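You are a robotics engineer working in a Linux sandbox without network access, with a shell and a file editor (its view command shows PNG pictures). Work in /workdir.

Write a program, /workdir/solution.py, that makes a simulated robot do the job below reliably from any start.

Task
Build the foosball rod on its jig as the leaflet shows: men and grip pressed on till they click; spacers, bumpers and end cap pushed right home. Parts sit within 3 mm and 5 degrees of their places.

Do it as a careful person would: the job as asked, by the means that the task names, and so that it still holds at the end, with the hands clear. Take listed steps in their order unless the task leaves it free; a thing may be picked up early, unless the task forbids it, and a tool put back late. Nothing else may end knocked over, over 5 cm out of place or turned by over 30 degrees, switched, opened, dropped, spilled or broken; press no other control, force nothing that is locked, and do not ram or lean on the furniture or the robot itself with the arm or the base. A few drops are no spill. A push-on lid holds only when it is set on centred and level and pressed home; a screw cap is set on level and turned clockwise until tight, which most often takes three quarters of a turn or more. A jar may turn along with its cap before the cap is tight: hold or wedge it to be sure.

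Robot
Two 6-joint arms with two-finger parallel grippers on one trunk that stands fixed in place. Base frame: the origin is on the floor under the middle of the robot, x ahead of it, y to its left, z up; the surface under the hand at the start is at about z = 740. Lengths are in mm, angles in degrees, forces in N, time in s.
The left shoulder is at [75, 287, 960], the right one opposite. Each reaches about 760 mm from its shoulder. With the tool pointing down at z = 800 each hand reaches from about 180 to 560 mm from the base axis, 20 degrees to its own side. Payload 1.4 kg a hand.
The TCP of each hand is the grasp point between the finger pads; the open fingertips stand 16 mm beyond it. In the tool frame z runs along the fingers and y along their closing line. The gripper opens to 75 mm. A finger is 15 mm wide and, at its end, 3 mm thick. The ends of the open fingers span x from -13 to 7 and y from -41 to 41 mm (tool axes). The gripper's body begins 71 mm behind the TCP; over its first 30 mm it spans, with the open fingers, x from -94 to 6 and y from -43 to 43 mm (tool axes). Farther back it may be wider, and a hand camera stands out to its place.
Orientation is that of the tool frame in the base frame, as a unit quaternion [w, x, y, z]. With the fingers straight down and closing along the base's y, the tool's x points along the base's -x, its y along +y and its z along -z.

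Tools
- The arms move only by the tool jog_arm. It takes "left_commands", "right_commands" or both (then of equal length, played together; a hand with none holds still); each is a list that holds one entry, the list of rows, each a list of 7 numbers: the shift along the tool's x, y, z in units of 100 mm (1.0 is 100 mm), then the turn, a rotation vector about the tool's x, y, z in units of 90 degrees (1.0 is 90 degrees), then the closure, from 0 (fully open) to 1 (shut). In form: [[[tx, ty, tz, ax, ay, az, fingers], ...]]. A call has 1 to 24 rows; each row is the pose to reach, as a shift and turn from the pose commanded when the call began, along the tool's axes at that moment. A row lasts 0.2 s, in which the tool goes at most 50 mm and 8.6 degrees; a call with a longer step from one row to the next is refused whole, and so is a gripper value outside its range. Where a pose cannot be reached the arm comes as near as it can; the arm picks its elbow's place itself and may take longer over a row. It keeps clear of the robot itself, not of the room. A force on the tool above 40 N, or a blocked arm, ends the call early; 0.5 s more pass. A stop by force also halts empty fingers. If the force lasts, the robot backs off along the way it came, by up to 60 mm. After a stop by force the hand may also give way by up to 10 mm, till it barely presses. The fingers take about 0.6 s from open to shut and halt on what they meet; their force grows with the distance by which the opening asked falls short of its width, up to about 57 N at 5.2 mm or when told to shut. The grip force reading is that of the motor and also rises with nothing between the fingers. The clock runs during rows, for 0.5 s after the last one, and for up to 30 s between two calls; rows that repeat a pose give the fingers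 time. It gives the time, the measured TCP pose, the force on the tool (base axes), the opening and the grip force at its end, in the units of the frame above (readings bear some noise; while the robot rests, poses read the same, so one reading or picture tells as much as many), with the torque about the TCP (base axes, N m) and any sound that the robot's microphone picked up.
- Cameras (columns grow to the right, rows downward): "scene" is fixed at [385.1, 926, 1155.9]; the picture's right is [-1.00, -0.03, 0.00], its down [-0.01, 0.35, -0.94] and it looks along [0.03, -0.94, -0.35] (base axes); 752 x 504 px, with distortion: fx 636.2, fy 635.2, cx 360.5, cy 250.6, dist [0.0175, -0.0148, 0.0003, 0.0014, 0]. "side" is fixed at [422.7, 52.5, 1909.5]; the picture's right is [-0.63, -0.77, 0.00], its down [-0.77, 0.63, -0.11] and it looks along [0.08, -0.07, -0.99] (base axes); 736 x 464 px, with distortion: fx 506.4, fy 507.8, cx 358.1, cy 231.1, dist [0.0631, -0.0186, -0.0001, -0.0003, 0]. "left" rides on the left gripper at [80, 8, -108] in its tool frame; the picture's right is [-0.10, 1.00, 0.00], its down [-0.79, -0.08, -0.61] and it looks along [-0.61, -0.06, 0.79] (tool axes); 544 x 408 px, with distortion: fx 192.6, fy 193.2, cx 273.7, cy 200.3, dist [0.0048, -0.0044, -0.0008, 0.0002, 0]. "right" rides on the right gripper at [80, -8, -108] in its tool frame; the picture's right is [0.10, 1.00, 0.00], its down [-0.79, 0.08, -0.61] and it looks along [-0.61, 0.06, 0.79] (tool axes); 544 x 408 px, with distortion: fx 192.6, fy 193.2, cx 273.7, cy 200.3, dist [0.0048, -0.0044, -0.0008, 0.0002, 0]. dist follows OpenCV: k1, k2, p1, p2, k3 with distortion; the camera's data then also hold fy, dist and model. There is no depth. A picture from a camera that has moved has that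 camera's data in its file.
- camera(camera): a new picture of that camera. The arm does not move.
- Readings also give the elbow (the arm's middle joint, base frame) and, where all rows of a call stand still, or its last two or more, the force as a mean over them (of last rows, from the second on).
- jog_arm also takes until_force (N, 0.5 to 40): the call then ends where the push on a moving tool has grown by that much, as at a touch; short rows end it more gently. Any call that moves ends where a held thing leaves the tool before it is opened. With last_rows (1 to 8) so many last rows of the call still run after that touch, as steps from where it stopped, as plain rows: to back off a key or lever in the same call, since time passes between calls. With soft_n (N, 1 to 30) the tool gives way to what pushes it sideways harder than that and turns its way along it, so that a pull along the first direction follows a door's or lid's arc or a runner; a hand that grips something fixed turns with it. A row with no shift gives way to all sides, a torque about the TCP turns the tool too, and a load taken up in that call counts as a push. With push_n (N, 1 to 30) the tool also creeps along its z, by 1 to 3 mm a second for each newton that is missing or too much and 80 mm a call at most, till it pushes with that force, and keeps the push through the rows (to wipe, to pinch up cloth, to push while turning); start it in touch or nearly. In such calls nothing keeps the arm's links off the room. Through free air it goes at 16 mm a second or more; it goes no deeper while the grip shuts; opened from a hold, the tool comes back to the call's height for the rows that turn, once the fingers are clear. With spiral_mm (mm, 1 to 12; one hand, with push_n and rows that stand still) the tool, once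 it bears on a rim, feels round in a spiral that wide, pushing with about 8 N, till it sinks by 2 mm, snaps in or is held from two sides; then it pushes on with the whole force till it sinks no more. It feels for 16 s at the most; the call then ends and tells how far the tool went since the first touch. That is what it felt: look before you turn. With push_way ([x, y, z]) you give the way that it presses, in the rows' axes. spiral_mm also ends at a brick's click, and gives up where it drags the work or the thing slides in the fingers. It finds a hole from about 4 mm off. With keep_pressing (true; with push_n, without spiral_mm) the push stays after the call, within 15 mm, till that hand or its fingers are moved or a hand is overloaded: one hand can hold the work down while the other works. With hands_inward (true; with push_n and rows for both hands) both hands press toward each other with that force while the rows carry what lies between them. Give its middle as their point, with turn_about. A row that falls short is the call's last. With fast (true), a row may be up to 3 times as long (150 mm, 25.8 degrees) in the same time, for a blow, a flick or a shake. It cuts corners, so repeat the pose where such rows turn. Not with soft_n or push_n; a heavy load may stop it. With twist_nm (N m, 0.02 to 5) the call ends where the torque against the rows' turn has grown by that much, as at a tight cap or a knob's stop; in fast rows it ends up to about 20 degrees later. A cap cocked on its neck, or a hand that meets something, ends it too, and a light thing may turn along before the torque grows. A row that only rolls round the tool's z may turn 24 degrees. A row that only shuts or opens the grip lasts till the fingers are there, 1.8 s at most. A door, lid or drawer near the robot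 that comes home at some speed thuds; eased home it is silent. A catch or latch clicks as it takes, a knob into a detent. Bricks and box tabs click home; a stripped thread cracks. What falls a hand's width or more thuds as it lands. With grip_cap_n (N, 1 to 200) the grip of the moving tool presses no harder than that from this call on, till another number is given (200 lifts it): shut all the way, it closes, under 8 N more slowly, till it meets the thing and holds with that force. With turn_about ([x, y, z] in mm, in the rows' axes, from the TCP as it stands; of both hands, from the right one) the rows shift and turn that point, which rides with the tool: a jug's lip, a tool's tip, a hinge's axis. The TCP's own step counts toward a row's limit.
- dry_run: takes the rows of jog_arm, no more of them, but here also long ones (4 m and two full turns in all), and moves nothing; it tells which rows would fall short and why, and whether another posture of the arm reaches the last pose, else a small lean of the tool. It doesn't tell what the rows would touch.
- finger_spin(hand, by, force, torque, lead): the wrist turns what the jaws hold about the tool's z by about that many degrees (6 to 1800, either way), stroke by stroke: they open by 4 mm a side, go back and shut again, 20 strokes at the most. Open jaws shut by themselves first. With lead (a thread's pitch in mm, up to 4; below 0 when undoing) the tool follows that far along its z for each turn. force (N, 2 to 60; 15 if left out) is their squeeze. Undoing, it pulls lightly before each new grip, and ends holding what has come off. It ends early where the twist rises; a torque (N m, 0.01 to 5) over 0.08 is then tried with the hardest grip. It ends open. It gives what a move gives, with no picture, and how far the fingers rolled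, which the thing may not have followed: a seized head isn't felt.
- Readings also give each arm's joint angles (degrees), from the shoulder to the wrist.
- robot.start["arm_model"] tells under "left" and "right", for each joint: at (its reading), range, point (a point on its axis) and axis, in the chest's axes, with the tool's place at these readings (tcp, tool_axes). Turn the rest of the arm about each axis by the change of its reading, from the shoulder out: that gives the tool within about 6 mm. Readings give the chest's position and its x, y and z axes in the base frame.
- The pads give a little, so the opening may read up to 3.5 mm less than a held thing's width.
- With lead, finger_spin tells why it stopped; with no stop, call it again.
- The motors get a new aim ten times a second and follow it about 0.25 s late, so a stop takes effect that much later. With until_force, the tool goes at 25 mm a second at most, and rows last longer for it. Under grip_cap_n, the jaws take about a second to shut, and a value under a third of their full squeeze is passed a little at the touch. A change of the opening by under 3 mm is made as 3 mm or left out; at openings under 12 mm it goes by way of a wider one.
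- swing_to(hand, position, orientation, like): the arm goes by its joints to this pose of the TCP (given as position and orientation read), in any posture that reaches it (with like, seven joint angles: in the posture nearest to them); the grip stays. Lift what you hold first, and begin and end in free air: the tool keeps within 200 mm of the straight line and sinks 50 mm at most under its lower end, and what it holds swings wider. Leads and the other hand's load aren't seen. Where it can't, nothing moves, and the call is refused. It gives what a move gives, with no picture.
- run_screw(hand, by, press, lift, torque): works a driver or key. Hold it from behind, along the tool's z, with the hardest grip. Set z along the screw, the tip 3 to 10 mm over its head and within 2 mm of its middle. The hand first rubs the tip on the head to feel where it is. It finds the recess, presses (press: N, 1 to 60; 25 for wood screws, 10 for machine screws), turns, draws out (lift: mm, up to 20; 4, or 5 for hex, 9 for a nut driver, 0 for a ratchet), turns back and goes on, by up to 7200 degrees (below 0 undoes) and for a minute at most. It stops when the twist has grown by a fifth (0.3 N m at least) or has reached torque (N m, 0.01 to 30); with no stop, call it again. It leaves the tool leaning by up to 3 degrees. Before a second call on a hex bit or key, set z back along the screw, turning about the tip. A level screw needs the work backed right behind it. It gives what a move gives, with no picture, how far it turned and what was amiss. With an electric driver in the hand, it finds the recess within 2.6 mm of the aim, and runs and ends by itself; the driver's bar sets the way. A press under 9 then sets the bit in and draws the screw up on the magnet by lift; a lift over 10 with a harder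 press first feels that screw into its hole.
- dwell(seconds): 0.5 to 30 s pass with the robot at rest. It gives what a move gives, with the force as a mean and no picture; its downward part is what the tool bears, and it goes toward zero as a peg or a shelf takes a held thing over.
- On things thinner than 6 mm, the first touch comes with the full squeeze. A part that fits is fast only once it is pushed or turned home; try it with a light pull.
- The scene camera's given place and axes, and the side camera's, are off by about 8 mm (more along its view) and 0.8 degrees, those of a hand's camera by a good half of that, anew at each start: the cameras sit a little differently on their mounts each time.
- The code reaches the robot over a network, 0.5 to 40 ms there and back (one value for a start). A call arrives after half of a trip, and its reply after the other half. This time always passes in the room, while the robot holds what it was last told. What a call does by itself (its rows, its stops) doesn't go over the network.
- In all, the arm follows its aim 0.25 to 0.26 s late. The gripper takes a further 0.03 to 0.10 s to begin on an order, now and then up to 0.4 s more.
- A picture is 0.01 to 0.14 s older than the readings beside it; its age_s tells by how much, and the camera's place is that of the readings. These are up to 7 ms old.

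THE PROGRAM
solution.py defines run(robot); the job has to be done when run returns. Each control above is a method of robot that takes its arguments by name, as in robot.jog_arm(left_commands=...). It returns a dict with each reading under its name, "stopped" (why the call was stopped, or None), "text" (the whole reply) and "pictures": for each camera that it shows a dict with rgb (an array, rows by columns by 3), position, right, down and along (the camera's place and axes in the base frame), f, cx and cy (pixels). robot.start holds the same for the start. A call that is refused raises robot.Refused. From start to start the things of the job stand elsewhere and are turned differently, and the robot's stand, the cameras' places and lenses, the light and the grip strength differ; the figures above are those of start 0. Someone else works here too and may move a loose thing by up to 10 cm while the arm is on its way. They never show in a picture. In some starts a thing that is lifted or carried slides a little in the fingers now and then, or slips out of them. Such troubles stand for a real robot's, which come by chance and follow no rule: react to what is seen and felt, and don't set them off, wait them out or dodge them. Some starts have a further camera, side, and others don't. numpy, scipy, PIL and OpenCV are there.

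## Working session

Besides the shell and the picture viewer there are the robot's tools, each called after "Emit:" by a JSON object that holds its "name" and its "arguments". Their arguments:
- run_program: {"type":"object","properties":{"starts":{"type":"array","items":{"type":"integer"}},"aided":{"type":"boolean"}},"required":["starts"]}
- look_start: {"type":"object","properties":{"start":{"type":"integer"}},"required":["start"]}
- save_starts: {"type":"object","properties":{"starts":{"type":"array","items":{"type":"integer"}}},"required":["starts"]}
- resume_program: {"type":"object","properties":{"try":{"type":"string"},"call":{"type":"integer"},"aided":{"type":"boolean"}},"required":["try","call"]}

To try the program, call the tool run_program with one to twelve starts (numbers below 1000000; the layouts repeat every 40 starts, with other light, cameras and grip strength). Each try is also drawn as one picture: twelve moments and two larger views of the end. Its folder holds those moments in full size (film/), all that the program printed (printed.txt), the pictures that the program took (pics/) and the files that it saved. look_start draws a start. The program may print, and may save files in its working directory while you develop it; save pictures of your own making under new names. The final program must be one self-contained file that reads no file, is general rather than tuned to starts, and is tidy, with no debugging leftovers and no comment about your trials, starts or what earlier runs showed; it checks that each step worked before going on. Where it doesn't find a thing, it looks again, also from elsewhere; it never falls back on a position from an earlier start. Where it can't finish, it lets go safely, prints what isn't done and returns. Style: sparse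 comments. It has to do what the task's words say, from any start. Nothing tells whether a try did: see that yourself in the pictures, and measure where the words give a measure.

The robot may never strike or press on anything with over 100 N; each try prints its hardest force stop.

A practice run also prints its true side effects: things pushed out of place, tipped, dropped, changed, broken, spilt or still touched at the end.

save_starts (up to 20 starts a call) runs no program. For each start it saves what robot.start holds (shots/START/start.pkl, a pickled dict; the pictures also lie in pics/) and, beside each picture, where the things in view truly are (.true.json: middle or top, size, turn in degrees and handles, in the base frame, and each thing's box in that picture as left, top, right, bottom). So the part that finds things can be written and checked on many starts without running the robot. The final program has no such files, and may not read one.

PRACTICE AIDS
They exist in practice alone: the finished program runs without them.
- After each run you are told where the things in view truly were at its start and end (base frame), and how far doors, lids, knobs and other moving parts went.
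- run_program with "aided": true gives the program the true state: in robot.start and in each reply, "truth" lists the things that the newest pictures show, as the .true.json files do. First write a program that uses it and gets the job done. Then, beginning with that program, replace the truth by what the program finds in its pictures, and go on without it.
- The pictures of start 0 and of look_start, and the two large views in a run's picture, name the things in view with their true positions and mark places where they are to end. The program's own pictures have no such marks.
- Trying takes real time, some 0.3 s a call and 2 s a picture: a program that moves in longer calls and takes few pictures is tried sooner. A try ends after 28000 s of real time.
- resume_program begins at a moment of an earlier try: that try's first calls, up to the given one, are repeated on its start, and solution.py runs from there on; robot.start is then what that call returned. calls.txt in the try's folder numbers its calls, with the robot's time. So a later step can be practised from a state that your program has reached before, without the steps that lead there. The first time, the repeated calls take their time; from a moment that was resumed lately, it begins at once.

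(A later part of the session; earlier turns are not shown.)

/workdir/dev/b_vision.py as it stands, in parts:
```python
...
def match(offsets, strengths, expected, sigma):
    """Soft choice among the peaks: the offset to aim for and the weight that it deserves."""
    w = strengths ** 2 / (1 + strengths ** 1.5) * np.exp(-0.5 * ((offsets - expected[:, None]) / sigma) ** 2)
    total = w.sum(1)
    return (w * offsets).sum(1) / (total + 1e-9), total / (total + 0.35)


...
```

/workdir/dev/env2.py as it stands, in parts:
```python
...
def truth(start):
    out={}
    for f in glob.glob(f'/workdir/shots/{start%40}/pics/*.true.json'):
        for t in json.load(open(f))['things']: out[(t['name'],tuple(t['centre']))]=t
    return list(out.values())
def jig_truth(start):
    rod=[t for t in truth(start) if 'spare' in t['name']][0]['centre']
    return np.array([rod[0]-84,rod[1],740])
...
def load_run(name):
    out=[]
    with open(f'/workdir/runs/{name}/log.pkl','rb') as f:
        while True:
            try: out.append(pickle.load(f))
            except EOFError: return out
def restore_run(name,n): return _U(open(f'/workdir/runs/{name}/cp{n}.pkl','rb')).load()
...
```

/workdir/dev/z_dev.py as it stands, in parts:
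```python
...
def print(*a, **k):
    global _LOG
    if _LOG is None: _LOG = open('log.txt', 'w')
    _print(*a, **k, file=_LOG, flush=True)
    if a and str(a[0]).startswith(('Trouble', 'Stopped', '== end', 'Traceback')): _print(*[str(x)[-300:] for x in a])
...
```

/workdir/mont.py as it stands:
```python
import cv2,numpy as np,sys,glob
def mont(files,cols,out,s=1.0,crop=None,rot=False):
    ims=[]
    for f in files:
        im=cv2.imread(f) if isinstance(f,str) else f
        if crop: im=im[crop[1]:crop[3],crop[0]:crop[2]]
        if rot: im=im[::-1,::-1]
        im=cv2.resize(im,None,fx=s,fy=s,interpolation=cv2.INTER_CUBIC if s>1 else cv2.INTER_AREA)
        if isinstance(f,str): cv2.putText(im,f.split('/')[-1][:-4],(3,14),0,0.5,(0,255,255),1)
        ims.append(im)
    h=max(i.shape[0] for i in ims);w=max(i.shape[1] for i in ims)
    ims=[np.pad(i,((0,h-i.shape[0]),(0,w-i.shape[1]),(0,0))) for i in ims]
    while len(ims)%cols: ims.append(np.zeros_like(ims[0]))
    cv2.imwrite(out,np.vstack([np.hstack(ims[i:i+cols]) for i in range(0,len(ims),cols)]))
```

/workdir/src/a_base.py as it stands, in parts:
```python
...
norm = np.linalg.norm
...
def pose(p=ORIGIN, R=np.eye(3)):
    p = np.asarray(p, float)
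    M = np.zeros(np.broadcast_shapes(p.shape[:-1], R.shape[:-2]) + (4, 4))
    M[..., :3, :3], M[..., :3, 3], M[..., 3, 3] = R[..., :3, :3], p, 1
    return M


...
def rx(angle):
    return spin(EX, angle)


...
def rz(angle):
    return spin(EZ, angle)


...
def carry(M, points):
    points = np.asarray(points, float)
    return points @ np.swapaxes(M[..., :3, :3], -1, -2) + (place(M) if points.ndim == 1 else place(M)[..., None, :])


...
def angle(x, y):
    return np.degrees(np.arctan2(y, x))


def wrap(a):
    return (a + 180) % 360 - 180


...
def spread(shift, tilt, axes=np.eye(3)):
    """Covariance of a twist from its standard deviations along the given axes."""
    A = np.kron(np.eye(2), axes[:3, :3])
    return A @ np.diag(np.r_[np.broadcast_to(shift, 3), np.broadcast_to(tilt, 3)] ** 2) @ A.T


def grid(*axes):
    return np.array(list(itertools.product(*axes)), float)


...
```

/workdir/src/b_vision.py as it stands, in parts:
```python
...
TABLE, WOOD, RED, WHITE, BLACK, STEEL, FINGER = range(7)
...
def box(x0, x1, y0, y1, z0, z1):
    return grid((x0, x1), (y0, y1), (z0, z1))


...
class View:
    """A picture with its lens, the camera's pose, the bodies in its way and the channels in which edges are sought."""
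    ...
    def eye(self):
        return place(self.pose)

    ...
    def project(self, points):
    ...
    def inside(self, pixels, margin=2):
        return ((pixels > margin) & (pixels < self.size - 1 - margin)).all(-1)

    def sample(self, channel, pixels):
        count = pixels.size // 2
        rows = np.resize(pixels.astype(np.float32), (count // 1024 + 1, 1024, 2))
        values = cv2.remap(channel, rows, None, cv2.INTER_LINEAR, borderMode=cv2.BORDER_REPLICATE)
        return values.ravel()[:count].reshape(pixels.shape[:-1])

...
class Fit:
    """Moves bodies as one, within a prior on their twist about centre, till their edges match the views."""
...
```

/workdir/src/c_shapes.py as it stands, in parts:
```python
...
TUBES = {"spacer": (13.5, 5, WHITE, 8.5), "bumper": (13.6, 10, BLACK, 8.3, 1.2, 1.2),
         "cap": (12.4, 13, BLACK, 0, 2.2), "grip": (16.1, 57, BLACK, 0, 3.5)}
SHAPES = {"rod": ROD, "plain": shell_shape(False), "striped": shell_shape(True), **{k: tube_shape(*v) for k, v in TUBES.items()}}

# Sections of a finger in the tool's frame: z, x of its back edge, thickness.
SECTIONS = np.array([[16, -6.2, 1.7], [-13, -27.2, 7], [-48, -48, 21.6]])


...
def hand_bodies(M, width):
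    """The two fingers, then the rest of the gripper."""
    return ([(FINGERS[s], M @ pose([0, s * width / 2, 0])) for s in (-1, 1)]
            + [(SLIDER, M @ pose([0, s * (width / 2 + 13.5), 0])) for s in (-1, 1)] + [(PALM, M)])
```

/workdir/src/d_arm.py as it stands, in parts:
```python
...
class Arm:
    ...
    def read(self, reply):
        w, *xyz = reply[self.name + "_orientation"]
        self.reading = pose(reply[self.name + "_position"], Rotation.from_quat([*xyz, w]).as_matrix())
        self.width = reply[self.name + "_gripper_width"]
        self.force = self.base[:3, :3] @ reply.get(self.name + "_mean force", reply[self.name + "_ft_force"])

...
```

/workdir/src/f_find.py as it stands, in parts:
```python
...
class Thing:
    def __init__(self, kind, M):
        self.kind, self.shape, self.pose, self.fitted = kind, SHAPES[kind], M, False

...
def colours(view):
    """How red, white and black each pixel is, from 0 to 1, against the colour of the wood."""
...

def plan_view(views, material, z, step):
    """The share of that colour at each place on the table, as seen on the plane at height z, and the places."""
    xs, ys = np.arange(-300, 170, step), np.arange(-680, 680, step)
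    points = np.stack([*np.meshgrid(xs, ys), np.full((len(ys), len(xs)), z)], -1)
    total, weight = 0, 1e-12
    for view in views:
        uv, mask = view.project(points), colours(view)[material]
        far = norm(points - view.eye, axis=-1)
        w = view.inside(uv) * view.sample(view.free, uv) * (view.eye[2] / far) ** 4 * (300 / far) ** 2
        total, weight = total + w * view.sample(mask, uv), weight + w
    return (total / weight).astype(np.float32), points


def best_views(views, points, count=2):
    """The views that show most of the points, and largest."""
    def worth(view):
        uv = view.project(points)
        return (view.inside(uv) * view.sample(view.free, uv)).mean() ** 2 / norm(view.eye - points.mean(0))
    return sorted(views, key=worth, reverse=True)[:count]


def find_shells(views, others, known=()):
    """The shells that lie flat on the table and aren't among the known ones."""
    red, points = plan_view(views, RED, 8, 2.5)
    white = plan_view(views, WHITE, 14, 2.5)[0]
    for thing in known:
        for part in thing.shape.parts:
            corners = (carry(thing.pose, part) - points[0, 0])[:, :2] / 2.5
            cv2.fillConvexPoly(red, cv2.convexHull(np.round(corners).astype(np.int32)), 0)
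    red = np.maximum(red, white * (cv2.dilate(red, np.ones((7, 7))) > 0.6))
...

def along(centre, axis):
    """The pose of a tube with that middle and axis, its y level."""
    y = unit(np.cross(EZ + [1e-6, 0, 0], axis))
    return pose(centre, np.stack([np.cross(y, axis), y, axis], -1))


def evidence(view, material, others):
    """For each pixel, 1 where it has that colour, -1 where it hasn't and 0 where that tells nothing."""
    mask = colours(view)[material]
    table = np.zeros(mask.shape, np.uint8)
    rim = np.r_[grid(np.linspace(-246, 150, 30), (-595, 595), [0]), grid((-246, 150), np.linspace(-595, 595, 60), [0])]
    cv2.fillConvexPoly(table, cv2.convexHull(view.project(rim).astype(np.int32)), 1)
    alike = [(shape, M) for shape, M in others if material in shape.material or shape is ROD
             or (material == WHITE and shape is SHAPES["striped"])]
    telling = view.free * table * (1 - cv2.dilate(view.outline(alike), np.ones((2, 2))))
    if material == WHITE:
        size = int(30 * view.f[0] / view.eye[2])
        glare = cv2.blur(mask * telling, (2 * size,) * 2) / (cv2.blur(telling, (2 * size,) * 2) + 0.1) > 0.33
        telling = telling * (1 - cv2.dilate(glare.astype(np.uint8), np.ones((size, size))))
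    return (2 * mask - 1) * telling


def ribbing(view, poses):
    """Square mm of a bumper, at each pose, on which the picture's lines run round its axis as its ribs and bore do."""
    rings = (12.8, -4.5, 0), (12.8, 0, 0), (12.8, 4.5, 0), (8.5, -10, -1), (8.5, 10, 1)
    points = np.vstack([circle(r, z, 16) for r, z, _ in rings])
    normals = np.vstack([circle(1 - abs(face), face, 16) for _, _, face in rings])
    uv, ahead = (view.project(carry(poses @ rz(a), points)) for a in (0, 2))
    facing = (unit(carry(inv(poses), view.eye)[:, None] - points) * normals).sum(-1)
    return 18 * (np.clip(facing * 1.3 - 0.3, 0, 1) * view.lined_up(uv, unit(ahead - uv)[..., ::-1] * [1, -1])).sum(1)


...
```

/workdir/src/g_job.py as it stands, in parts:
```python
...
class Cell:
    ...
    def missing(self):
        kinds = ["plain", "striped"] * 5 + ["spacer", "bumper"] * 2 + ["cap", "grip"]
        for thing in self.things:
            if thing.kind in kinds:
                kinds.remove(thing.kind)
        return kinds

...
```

Emit:
{"name": "run_program", "arguments": {"starts": [17,20,22,23,25,26], "aided": true}}

```text
start 17: the program ran to its end; ended at 184 s after 115 calls; force stops 0; side effects: none; picture: runs/022_start17/film.png
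truly, at the start (base frame, mm): plain man shell middle [450.0, 447.0, 747.0], turned -170.0 degrees; plain man shell middle [485.0, 222.0, 747.0], turned -2.0 degrees; plain man shell middle [492.0, 75.0, 747.0], turned 132.0 degrees; plain man shell middle [612.0, 312.0, 747.0], turned -23.0 degrees; plain man shell middle [472.0, -69.0, 747.0], turned -84.0 degrees; spare foosball rod middle [729.0, -80.0, 770.0], turned 0.0 degrees; spacer ring middle [460.0, 285.0, 769.0], turned 180.0 degrees; rod bumper middle [461.0, 307.0, 761.0], turned -89.0 degrees; rod end cap middle [524.0, 315.0, 768.0], turned 90.0 degrees; spacer ring middle [460.0, -445.0, 769.0], turned 0.0 degrees; rod bumper middle [459.0, -502.0, 769.0], turned 0.0 degrees; striped man shell middle [483.0, -126.0, 747.0], turned -85.0 degrees; striped man shell middle [469.0, -196.0, 747.0], turned -89.0 degrees; striped man shell middle [494.0, -266.0, 747.0], turned 104.0 degrees; striped man shell middle [625.0, -439.0, 747.0], turned 53.0 degrees; striped man shell middle [494.0, -368.0, 747.0], turned 99.0 degrees
truly, at the end (base frame, mm): plain man shell middle [542.0, 79.0, 758.0], turned -86.0 degrees; plain man shell middle [574.0, 187.0, 759.0], turned -86.0 degrees; plain man shell middle [492.0, 75.0, 747.0], turned 132.0 degrees; plain man shell middle [612.0, 312.0, 747.0], turned -23.0 degrees; plain man shell middle [521.0, -110.0, 748.0], turned -97.0 degrees; spare foosball rod middle [729.0, -80.0, 770.0], turned 0.0 degrees; spacer ring middle [460.0, 285.0, 769.0], turned 180.0 degrees; rod bumper middle [461.0, 307.0, 761.0], turned -89.0 degrees; rod end cap middle [524.0, 315.0, 768.0], turned 90.0 degrees; spacer ring middle [460.0, -445.0, 769.0], turned 0.0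 degrees; rod bumper middle [459.0, -502.0, 769.0], turned 0.0 degrees; striped man shell middle [573.0, -388.0, 747.0], turned -77.0 degrees; striped man shell middle [577.0, -257.0, 759.0], turned 110.0 degrees; striped man shell middle [494.0, -266.0, 747.0], turned 104.0 degrees; striped man shell middle [625.0, -439.0, 747.0], turned 53.0 degrees; striped man shell middle [494.0, -368.0, 747.0], turned 99.0 degrees
== end 115 t=184.4 cpu=19

start 20: the program ran to its end; ended at 180 s after 109 calls; force stops 0; side effects: none; picture: runs/022_start20/film.png
truly, at the start (base frame, mm): plain man shell middle [421.0, 365.0, 747.0], turned 98.0 degrees; plain man shell middle [445.0, 284.0, 747.0], turned -88.0 degrees; plain man shell middle [437.0, 191.0, 747.0], turned -96.0 degrees; plain man shell middle [540.0, 493.0, 747.0], turned -174.0 degrees; plain man shell middle [440.0, 116.0, 747.0], turned -83.0 degrees; spare foosball rod middle [679.0, 70.0, 770.0], turned 0.0 degrees; spacer ring middle [410.0, 435.0, 769.0], turned 180.0 degrees; rod bumper middle [452.0, 496.0, 758.0], turned 3.0 degrees; rod end cap middle [474.0, 465.0, 768.0], turned 177.0 degrees; spacer ring middle [421.0, -312.0, 758.0], turned 11.0 degrees; rod bumper middle [410.0, -350.0, 769.0], turned 24.0 degrees; striped man shell middle [445.0, 38.0, 747.0], turned -79.0 degrees; striped man shell middle [428.0, -88.0, 747.0], turned -78.0 degrees; striped man shell middle [577.0, -400.0, 747.0], turned -12.0 degrees; striped man shell middle [437.0, -179.0, 747.0], turned -93.0 degrees; striped man shell middle [613.0, -266.0, 747.0], turned -27.0 degrees
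truly, at the end (base frame, mm): plain man shell middle [421.0, 365.0, 747.0], turned 98.0 degrees; plain man shell middle [448.0, 280.0, 747.0], turned -47.0 degrees; plain man shell middle [408.0, 200.0, 747.0], turned -97.0 degrees; plain man shell middle [540.0, 493.0, 747.0], turned -174.0 degrees; plain man shell middle [517.0, 116.0, 759.0], turned 70.0 degrees; spare foosball rod middle [679.0, 70.0, 770.0], turned 0.0 degrees; spacer ring middle [410.0, 435.0, 769.0], turned 180.0 degrees; rod bumper middle [452.0, 496.0, 758.0], turned 3.0 degrees; rod end cap middle [474.0, 465.0, 768.0], turned 177.0 degrees; spacer ring middle [421.0, -312.0, 758.0], turned 11.0 degrees; rod bumper middle [410.0, -350.0, 769.0], turned 24.0 degrees; striped man shell middle [445.0, 38.0, 747.0], turned -79.0 degrees; striped man shell middle [428.0, -88.0, 747.0], turned -78.0 degrees; striped man shell middle [577.0, -400.0, 747.0], turned -12.0 degrees; striped man shell middle [490.0, -87.0, 760.0], turned -75.0 degrees; striped man shell middle [553.0, -243.0, 747.0], turned -84.0 degrees
Trouble the plain isn't where it was expected
== end 109 t=180.0 cpu=20

start 22: the program ran to its end; ended at 185 s after 112 calls; force stops 0; side effects: none; picture: runs/022_start22/film.png
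truly, at the start (base frame, mm): plain man shell middle [423.0, 382.0, 747.0], turned -22.0 degrees; plain man shell middle [577.0, 497.0, 747.0], turned 99.0 degrees; plain man shell middle [438.0, 623.0, 747.0], turned -95.0 degrees; plain man shell middle [416.0, 255.0, 747.0], turned -137.0 degrees; plain man shell middle [447.0, 155.0, 747.0], turned -89.0 degrees; spare foosball rod middle [679.0, 120.0, 770.0], turned 0.0 degrees; spacer ring middle [428.0, 505.0, 758.0], turned 177.0 degrees; rod bumper middle [441.0, 541.0, 758.0], turned -20.0 degrees; rod end cap middle [474.0, 515.0, 768.0], turned -179.0 degrees; spacer ring middle [410.0, -245.0, 769.0], turned 0.0 degrees; rod bumper middle [411.0, -313.0, 770.0], turned 134.0 degrees; striped man shell middle [442.0, 91.0, 747.0], turned -91.0 degrees; striped man shell middle [426.0, 30.0, 747.0], turned 97.0 degrees; striped man shell middle [430.0, -62.0, 747.0], turned -88.0 degrees; striped man shell middle [445.0, -121.0, 747.0], turned -81.0 degrees; striped man shell middle [607.0, -266.0, 747.0], turned 38.0 degrees
truly, at the end (base frame, mm): plain man shell middle [455.0, 331.0, 747.0], turned -7.0 degrees; plain man shell middle [577.0, 497.0, 747.0], turned 99.0 degrees; plain man shell middle [568.0, 278.0, 759.0], turned -77.0 degrees; plain man shell middle [522.0, 184.0, 759.0], turned -91.0 degrees; plain man shell middle [461.0, 429.0, 747.0], turned 93.0 degrees; spare foosball rod middle [679.0, 120.0, 770.0], turned 0.0 degrees; spacer ring middle [428.0, 505.0, 758.0], turned 177.0 degrees; rod bumper middle [441.0, 541.0, 758.0], turned -20.0 degrees; rod end cap middle [474.0, 515.0, 768.0], turned -179.0 degrees; spacer ring middle [410.0, -245.0, 769.0], turned 0.0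 degrees; rod bumper middle [411.0, -313.0, 770.0], turned 134.0 degrees; striped man shell middle [442.0, 91.0, 747.0], turned -91.0 degrees; striped man shell middle [426.0, 30.0, 747.0], turned 97.0 degrees; striped man shell middle [430.0, -62.0, 747.0], turned -88.0 degrees; striped man shell middle [498.0, -152.0, 755.0], turned -91.0 degrees; striped man shell middle [607.0, -266.0, 747.0], turned 38.0 degrees
Trouble the plain isn't where it was expected
== end 112 t=185.3 cpu=21

start 23: the program ran to its end; ended at 145 s after 85 calls; force stops 0; side effects: none; picture: runs/022_start23/film.png
truly, at the start (base frame, mm): plain man shell middle [368.0, 512.0, 747.0], turned 105.0 degrees; plain man shell middle [490.0, 397.0, 747.0], turned -108.0 degrees; plain man shell middle [342.0, 227.0, 747.0], turned 139.0 degrees; plain man shell middle [345.0, 136.0, 747.0], turned -95.0 degrees; plain man shell middle [347.0, 58.0, 747.0], turned 63.0 degrees; spare foosball rod middle [579.0, 20.0, 770.0], turned 0.0 degrees; spacer ring middle [310.0, 387.0, 769.0], turned 0.0 degrees; rod bumper middle [310.0, 440.0, 769.0], turned -28.0 degrees; rod end cap middle [374.0, 415.0, 768.0], turned 90.0 degrees; spacer ring middle [310.0, -347.0, 769.0], turned 61.0 degrees; rod bumper middle [310.0, -400.0, 769.0], turned 24.0 degrees; striped man shell middle [328.0, -68.0, 747.0], turned -108.0 degrees; striped man shell middle [525.0, -359.0, 747.0], turned -166.0 degrees; striped man shell middle [325.0, -155.0, 747.0], turned -82.0 degrees; striped man shell middle [325.0, -257.0, 747.0], turned -86.0 degrees; striped man shell middle [450.0, -414.0, 747.0], turned 12.0 degrees
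truly, at the end (base frame, mm): plain man shell middle [368.0, 512.0, 747.0], turned 105.0 degrees; plain man shell middle [490.0, 397.0, 747.0], turned -108.0 degrees; plain man shell middle [342.0, 227.0, 747.0], turned 139.0 degrees; plain man shell middle [391.0, 75.0, 758.0], turned -93.0 degrees; plain man shell middle [347.0, 58.0, 747.0], turned 63.0 degrees; spare foosball rod middle [579.0, 20.0, 770.0], turned 0.0 degrees; spacer ring middle [310.0, 387.0, 769.0], turned 0.0 degrees; rod bumper middle [310.0, 440.0, 769.0], turned -28.0 degrees; rod end cap middle [374.0, 415.0, 768.0], turned 90.0 degrees; spacer ring middle [310.0, -347.0, 769.0], turned 61.0 degrees; rod bumper middle [310.0, -400.0, 769.0], turned 24.0 degrees; striped man shell middle [370.0, -66.0, 747.0], turned 175.0 degrees; striped man shell middle [525.0, -359.0, 747.0], turned -166.0 degrees; striped man shell middle [458.0, -253.0, 759.0], turned -99.0 degrees; striped man shell middle [325.0, -257.0, 747.0], turned -86.0 degrees; striped man shell middle [450.0, -414.0, 747.0], turned 12.0 degrees
== end 85 t=145.1 cpu=17

start 25: the program ran to its end; ended at 167 s after 105 calls; force stops 0; side effects: none; picture: runs/022_start25/film.png
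truly, at the start (base frame, mm): plain man shell middle [481.0, 449.0, 747.0], turned 70.0 degrees; plain man shell middle [346.0, 260.0, 747.0], turned -98.0 degrees; plain man shell middle [332.0, 191.0, 747.0], turned -100.0 degrees; plain man shell middle [342.0, 118.0, 747.0], turned -94.0 degrees; plain man shell middle [331.0, -2.0, 747.0], turned -95.0 degrees; spare foosball rod middle [579.0, 20.0, 770.0], turned 0.0 degrees; spacer ring middle [310.0, 385.0, 769.0], turned 180.0 degrees; rod bumper middle [310.0, 440.0, 769.0], turned -28.0 degrees; rod end cap middle [374.0, 415.0, 768.0], turned 90.0 degrees; spacer ring middle [339.0, -393.0, 749.0], turned 143.0 degrees; rod bumper middle [310.0, -400.0, 769.0], turned 24.0 degrees; striped man shell middle [348.0, -57.0, 747.0], turned -87.0 degrees; striped man shell middle [512.0, -320.0, 747.0], turned 103.0 degrees; striped man shell middle [332.0, -138.0, 747.0], turned 90.0 degrees; striped man shell middle [335.0, -202.0, 747.0], turned -84.0 degrees; striped man shell middle [338.0, -268.0, 747.0], turned -97.0 degrees
truly, at the end (base frame, mm): plain man shell middle [481.0, 449.0, 747.0], turned 70.0 degrees; plain man shell middle [346.0, 260.0, 747.0], turned -98.0 degrees; plain man shell middle [366.0, 312.0, 747.0], turned -90.0 degrees; plain man shell middle [342.0, 118.0, 747.0], turned -94.0 degrees; plain man shell middle [331.0, -2.0, 747.0], turned -95.0 degrees; spare foosball rod middle [579.0, 20.0, 770.0], turned 0.0 degrees; spacer ring middle [310.0, 385.0, 769.0], turned 180.0 degrees; rod bumper middle [310.0, 440.0, 769.0], turned -28.0 degrees; rod end cap middle [374.0, 415.0, 768.0], turned 90.0 degrees; spacer ring middle [339.0, -393.0, 749.0], turned 143.0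 degrees; rod bumper middle [310.0, -400.0, 769.0], turned 24.0 degrees; striped man shell middle [422.0, 95.0, 760.0], turned -100.0 degrees; striped man shell middle [512.0, -320.0, 747.0], turned 103.0 degrees; striped man shell middle [332.0, -138.0, 747.0], turned 90.0 degrees; striped man shell middle [452.0, -242.0, 775.0], turned -63.0 degrees; striped man shell middle [387.0, -149.0, 763.0], turned 3.0 degrees
== end 105 t=167.1 cpu=18

start 26: the program ran to its end; ended at 208 s after 123 calls; force stops 0; side effects: none; picture: runs/022_start26/film.png
truly, at the start (base frame, mm): plain man shell middle [350.0, 366.0, 747.0], turned -90.0 degrees; plain man shell middle [350.0, 313.0, 747.0], turned -98.0 degrees; plain man shell middle [446.0, 441.0, 747.0], turned -60.0 degrees; plain man shell middle [330.0, 137.0, 747.0], turned -86.0 degrees; plain man shell middle [322.0, 193.0, 747.0], turned 94.0 degrees; spare foosball rod middle [579.0, 70.0, 770.0], turned 0.0 degrees; spacer ring middle [310.0, 435.0, 769.0], turned 180.0 degrees; rod bumper middle [310.0, 490.0, 769.0], turned -28.0 degrees; rod end cap middle [374.0, 465.0, 768.0], turned 90.0 degrees; spacer ring middle [332.0, -316.0, 758.0], turned 164.0 degrees; rod bumper middle [310.0, -350.0, 769.0], turned 24.0 degrees; striped man shell middle [331.0, 51.0, 747.0], turned -80.0 degrees; striped man shell middle [333.0, -47.0, 747.0], turned -88.0 degrees; striped man shell middle [344.0, -115.0, 747.0], turned -87.0 degrees; striped man shell middle [334.0, -216.0, 747.0], turned -96.0 degrees; striped man shell middle [497.0, -300.0, 747.0], turned -174.0 degrees
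truly, at the end (base frame, mm): plain man shell middle [350.0, 366.0, 747.0], turned -90.0 degrees; plain man shell middle [350.0, 313.0, 747.0], turned -98.0 degrees; plain man shell middle [439.0, 220.0, 759.0], turned -77.0 degrees; plain man shell middle [367.0, 97.0, 748.0], turned -86.0 degrees; plain man shell middle [322.0, 193.0, 747.0], turned 94.0 degrees; spare foosball rod middle [579.0, 70.0, 770.0], turned 0.0 degrees; spacer ring middle [310.0, 435.0, 769.0], turned 180.0 degrees; rod bumper middle [310.0, 490.0, 769.0], turned -28.0 degrees; rod end cap middle [374.0, 465.0, 768.0], turned 90.0 degrees; spacer ring middle [332.0, -316.0, 758.0], turned 164.0 degrees; rod bumper middle [310.0, -350.0, 769.0], turned 24.0 degrees; striped man shell middle [462.0, 260.0, 759.0], turned -94.0 degrees; striped man shell middle [432.0, -81.0, 759.0], turned -97.0 degrees; striped man shell middle [406.0, -223.0, 747.0], turned 39.0 degrees; striped man shell middle [334.0, -216.0, 747.0], turned -97.0 degrees; striped man shell middle [497.0, -300.0, 747.0], turned -174.0 degrees
== end 123 t=207.8 cpu=20
```

```bash
cd /workdir; cat > dev/b1.py <<'EOF'
exec(open('/workdir/dev/env2.py').read())
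def drop_views(name):
    log=load_run(name); recs,spots=pickle.load(open(f'/workdir/runs/{name}/views.pkl','rb'))
    first=open(f'/workdir/runs/{name}/log.txt').readline()
    off=int(first.split()[2]) if first.startswith('== checkpoint') else 0
    views=[]; truth={}
    for n,P,tool,w,d in recs:
        _,kw,r=log[n-off]; v=View(r['pictures'][kw['camera']]); v.pose=P; v.hand=hand_bodies(tool,w); v.d=d; views.append(v)
        things=r['truth']['things'] if isinstance(r['truth'],dict) else r['truth']
        for t in things:
            if 'shell' in t['name'] and not any(norm(np.array(t['centre'])-k)<3 for k in truth): truth[tuple(t['centre'])]=t
    cp=max(int(os.path.basename(f)[2:-4]) for f in glob.glob(f'/workdir/runs/{name}/cp*.pkl'))
    return restore_run(name,cp),views,spots,list(truth.values())
if __name__=='__main__' and sys.argv[0].endswith('b1.py'):
    ims=[]
    for name in sys.argv[1:]:
        job,views,spots,tr=drop_views(name); J=jig_truth(int(name.split('start')[1]))
        print(name,[(t['name'][0],(np.array(t['centre'])-J).round().tolist(),t.get('tilt')) for t in tr if t['centre'][2]>747.5 or (t.get('tilt') or 0)>2])
        for k,p in enumerate(spots):
            v=best_views(views,p*[1,1,0]+box(-60,20,-30,30,10,30),1)[0]; u,w=v.project(p*[1,1,0]+[-20,0,20]).astype(int)
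            im=cv2.copyMakeBorder(np.ascontiguousarray(v.rgb[...,::-1]),100,100,100,100,cv2.BORDER_CONSTANT)[w+10:w+190,u+10:u+190]
            ims.append(cv2.resize((255*(im/255)**0.7).astype(np.uint8),(225,225)))
    mont(ims,7,'/workdir/v/a.png'); print(tr[0])
EOF
python3 dev/b1.py 022_start{17,20,22,23,25,26}
```

```text
022_start17 [('p', [-103.0, 159.0, 18.0], 4), ('p', [-71.0, 267.0, 19.0], 0), ('p', [-124.0, -30.0, 8.0], 8), ('s', [-68.0, -177.0, 19.0], 180)]
022_start20 [('p', [-78.0, 46.0, 19.0], 180), ('s', [-105.0, -157.0, 20.0], 1)]
022_start22 [('p', [-27.0, 158.0, 19.0], 0), ('p', [-73.0, 64.0, 19.0], 0), ('p', [-134.0, 309.0, 7.0], 180), ('s', [-97.0, -272.0, 15.0], 8)]
022_start23 [('p', [-104.0, 55.0, 18.0], 4), ('s', [-125.0, -86.0, 7.0], 180), ('s', [-37.0, -273.0, 19.0], 0)]
022_start25 [('s', [-73.0, 75.0, 20.0], 2), ('s', [-43.0, -262.0, 35.0], 19), ('s', [-108.0, -169.0, 23.0], 86)]
022_start26 [('p', [-56.0, 150.0, 19.0], 0), ('p', [-128.0, 27.0, 8.0], 8), ('s', [-33.0, 190.0, 19.0], 0), ('s', [-63.0, -151.0, 19.0], 0), ('s', [-89.0, -293.0, 7.0], 180)]
{'name': 'plain man shell', 'centre': [350.0, 366.0, 747.0], 'size': [30.0, 116.0, 14.0], 'yaw': -90.0, 'tilt': 0, 'foot_top_z': [740.0, 754.0]}
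```

View /workdir/v/a.png

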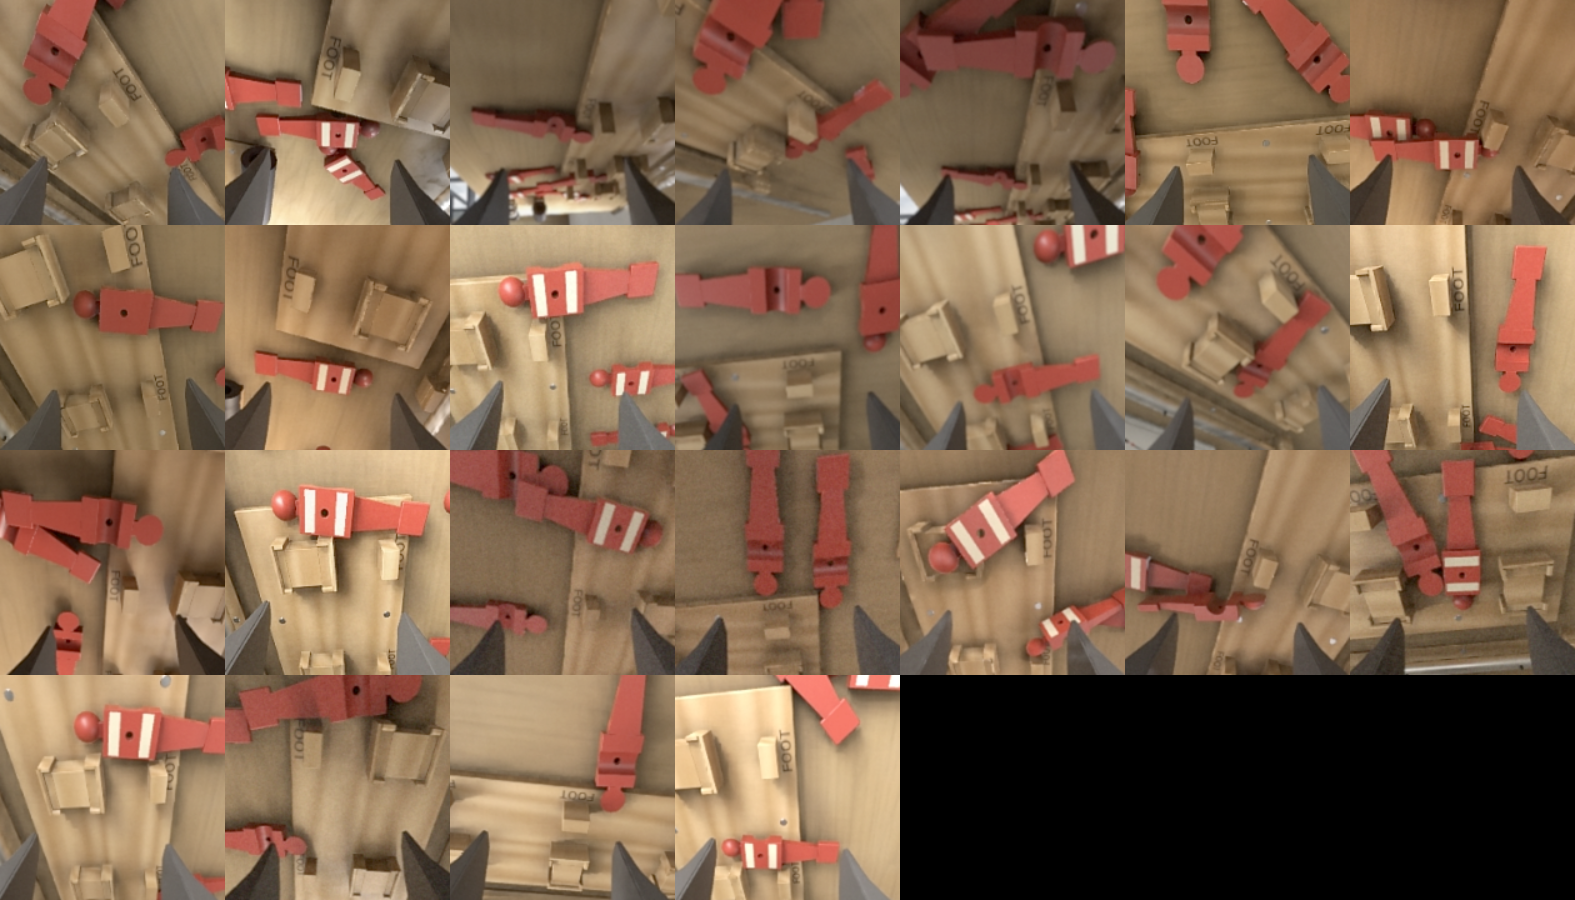

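```bash
cd /workdir; python3 - <<'EOF'
import re
s=open('src/f_find.py').read()
a=s.index('def plan_view('); b=s.index('def best_views(')
c=s.index('def find_shells('); d=s.index('def along(')
e=s.index('def evidence('); f=s.index('def ribbing(')
evidence=s[e:f]; best=s[b:c]
new='''def plan_form(yaw):
    """A shell's outline about its middle, on a 2.5 mm grid."""
    form = np.zeros((57, 57), np.uint8)
    for part in SHAPES["plain"].parts:
        corners = carry(rz(yaw), part - MIDDLES["plain"])[:, :2] / 2.5 + 28
        cv2.fillConvexPoly(form, cv2.convexHull(np.round(corners * 8).astype(np.int32)), 1, shift=3)
    return form.astype(np.float32)


FORMS = [plan_form(yaw) for yaw in range(0, 360, 6)]


def shell_matches(views, others, z):
    """Where a shell's outline at height z covers red that the bodies don't account for: match, middle and yaw, best first."""
    xs, ys = np.arange(-300, 170, 2.5), np.arange(-680, 680, 2.5)
    points = np.stack([*np.meshgrid(xs, ys), np.full((len(ys), len(xs)), z)], -1)
    total, weight = 0, 1e-4
    for view in views:
        sign = evidence(view, RED, others)
        sign = np.maximum(sign, np.minimum(2 * colours(view)[WHITE] - 1, cv2.dilate(sign, np.ones((9, 9)))) * (sign != 0))
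        uv, far = view.project(points), norm(points - view.eye, axis=-1)
        value = view.sample(sign, uv) * view.inside(uv) * (view.eye[2] / far) ** 4 * (300 / far) ** 2
        total, weight = total + np.maximum(value, 0), weight + np.abs(value)
    red = (total / weight).astype(np.float32)
    scores = np.array([cv2.filter2D(red, -1, (1.6 * f - 0.6 * cv2.dilate(f, np.ones((7, 7)))) / f.sum(), borderType=0) for f in FORMS])
    matches = []
    while scores.max() > 0.3 and len(matches) < 12:
        k, j, i = np.unravel_index(scores.argmax(), scores.shape)
        matches.append((scores.max(), points[j, i], 6 * k))
        rows = slice(max(j - 60, 0), j + 60)
        taken = np.zeros_like(red)
        taken[j, i] = 1
        taken = cv2.filter2D(taken[rows], -1, FORMS[k][::-1, ::-1].copy(), borderType=0)
        for form, score in zip(FORMS, scores):
            score[rows] -= 2 * cv2.filter2D(taken, -1, form / form.sum(), borderType=0)
    return matches


def match_shell(kinds, rolls, point, yaw, slack, views, others):
    """The shell, of those kinds and rolled by one of those angles, that best fits the views near a match."""
    best, options = best_views(views, point + box(-40, 40, -40, 40, 0, 1), 3 if len(rolls) > 1 else 2), []
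    for kind, roll, end in itertools.product(sorted(set(kinds)), rolls, (0, 180)):
        thing = Thing(kind, pose(point, rz(yaw + end) @ rx(roll)) @ pose(-MIDDLES[kind]))
        fit = Fit(best, [thing.body], point, spread(*slack, rz(yaw)), others, most=200)
        thing.pose = fit.move @ thing.pose
        sunk = max(-2.5 - carry(thing.pose, thing.shape.hull)[:, 2].min(), 0)
        thing.score = fit.score * min(fit.count / 120, 1) - 0.06 * (roll != 0) - 0.03 * sunk
        options.append(thing)
    print("   shell", point, yaw, *(f"{t.score:.2f}" for t in options))  #D
    return max(options, key=lambda t: t.score)


def find_shells(kinds, views, others):
    """Shells of the wanted kinds: first those that lie flat on the table, then any at other heights and slants."""
    kinds, found = [kind for kind in kinds if kind in MIDDLES], []

    def bodies():
        return [*others, *(t.body for t in found)]

    for _, point, yaw in shell_matches(views, others, 7) if kinds else []:
        thing = kinds and match_shell(kinds, [0], point, yaw, ((4, 4, 1), (1, 1, 4)), views, bodies())
        if thing and thing.score > 0.53:
            found.append(thing)
            kinds.remove(thing.kind)
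    while kinds:
        matches = sorted((m for z in (7, 19, 34, 52) for m in shell_matches(views, bodies(), z)[:2]), key=lambda m: -m[0])
        options = [match_shell(kinds, (0, 180, 90, -90), point, yaw, ((5, 4, 5), (12, 9, 5)), views, bodies())
                   for _, point, yaw in matches[:3]]
        thing = max(options, key=lambda t: t.score, default=None)
        if thing is None or thing.score < 0.33:
            break
        found.append(thing)
        kinds.remove(thing.kind)
    return found


'''
s=s[:a]+evidence+best+new+s[d:e]+s[f:]
s=s.replace("self.kind, self.shape, self.pose, self.fitted = kind, SHAPES[kind], M, False","self.kind, self.shape, self.pose = kind, SHAPES[kind], M\n        self.fitted, self.score, self.misses = False, 0.0, 0")
open('src/f_find.py','w').write(s)
s=open('src/c_shapes.py').read()
s=s.replace('\n\n# Sections of a finger','\nMIDDLES = {"plain": np.array([-17.6, 0, -7]), "striped": np.array([-17.6, 0, 7])}\n\n# Sections of a finger')
open('src/c_shapes.py','w').write(s)
EOF
cat > dev/b2.py <<'EOF'
exec(open('/workdir/dev/b1.py').read())
V='-v' in sys.argv; _p=print
def print(*a,**k):
    if V or not str(a[0]).startswith('   '): _p(*a,**k)
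def shell_report(found,tr,J,quiet=True):
    out=[]
    for u in tr:
        c=np.array(u['centre'])-J
        t=min(found,key=lambda t:norm(carry(t.pose,MIDDLES[t.kind])-c),default=None)
        if t is None: out.append(f"MISSING {u['name'][0]} {c}"); continue
        d=carry(t.pose,MIDDLES[t.kind])-c; tilt=np.degrees(np.arccos(t.pose[2,2])); dy=wrap(angle(*t.pose[:2,0])-u['yaw']-90)
        bad=norm(d)>4 or t.kind[0]!=u['name'][0] or abs(tilt-u['tilt'])>5 or (u['tilt']<30 and abs(dy)>5)
        if bad or not quiet or u['tilt']>2 or c[2]>8: out.append(f"{'BAD ' if bad else ''}{u['name'][0]}{t.kind[0]} {c[:2]} d{d.round()} t{tilt:.0f}/{u['tilt']} y{dy:.0f} s{t.score:.2f}")
    return '\n  '.join(out)
if sys.argv[0].endswith('b2.py'):
  for name in [a for a in sys.argv[1:] if a[0]!='-']:
    job,views,spots,tr=drop_views(name); J=jig_truth(int(name.split('start')[1]))
    job.things=[t for t in job.things if t.fitted or t.kind in TUBES]
    if '-f' in sys.argv: views=views[:6]
    t0=time.time(); found=find_shells(job.missing(),views,job.bodies())
    print(name,len(found),len(tr),f'{time.time()-t0:.0f}s min score {min(t.score for t in found):.2f}\n ',shell_report(found+[t for t in job.things if t.kind in MIDDLES and setattr(t,'score',1) is None],tr,J))
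EOF
(python3 dev/b2.py 022_start{17,20,22} > /tmp/o1 2>&1 & python3 dev/b2.py 022_start{23,25,26} > /tmp/o2 2>&1; wait; cat /tmp/o1 /tmp/o2)
```

```text
022_start17 10 10 23s min score 0.52
  BAD ps [-103.  159.] d[ 0. -1. -1.] t176/4 y0 s0.52
  pp [-71. 267.] d[ 1.  0. -1.] t1/0 y0 s0.57
  pp [-124.  -30.] d[ 1.  1. -0.] t7/8 y-0 s0.59
  BAD sp [ -68. -177.] d[ 0.  1. -1.] t1/180 y-179 s0.64
022_start20 10 10 38s min score 0.53
  pp [-78.  46.] d[ 0. -0. -0.] t179/180 y180 s0.61
  ss [-105. -157.] d[-0.  0.  0.] t2/1 y0 s0.64
022_start22 10 10 21s min score 0.56
  pp [-27. 158.] d[-0.  0. -2.] t1/0 y-0 s0.60
  BAD pp [-73.  64.] d[ 1. -2. -6.] t3/0 y2 s0.60
  pp [-134.  309.] d[-0.  1.  1.] t178/180 y179 s0.60
  ss [ -97. -272.] d[-0.  1. -1.] t5/8 y1 s0.65
022_start23 10 10 23s min score 0.54
  BAD ps [-104.   55.] d[-0. -1.  0.] t177/4 y-0 s0.59
  BAD sp [-125.  -86.] d[-1.  0.  0.] t1/180 y-180 s0.69
  ss [ -37. -273.] d[-0.  1. -3.] t0/0 y0 s0.70
022_start25 10 10 49s min score 0.54
  ss [-73.  75.] d[ 0. -0. -0.] t1/2 y1 s0.61
  ss [ -43. -262.] d[-0.  0.  1.] t19/19 y1 s0.65
  ss [-108. -169.] d[ 0. -0. -0.] t85/86 y-71 s0.55
022_start26 10 10 17s min score 0.55
  BAD ps [-56. 150.] d[-0.  0. -1.] t179/0 y0 s0.57
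  pp [-128.   27.] d[ 0. -0. -0.] t5/8 y1 s0.63
  ss [-33. 190.] d[ 0.  1. -3.] t1/0 y0 s0.67
  ss [ -63. -151.] d[-0.  0. -2.] t1/0 y1 s0.66
  BAD sp [ -89. -293.] d[-0.  0.  1.] t1/180 y180 s0.63
```

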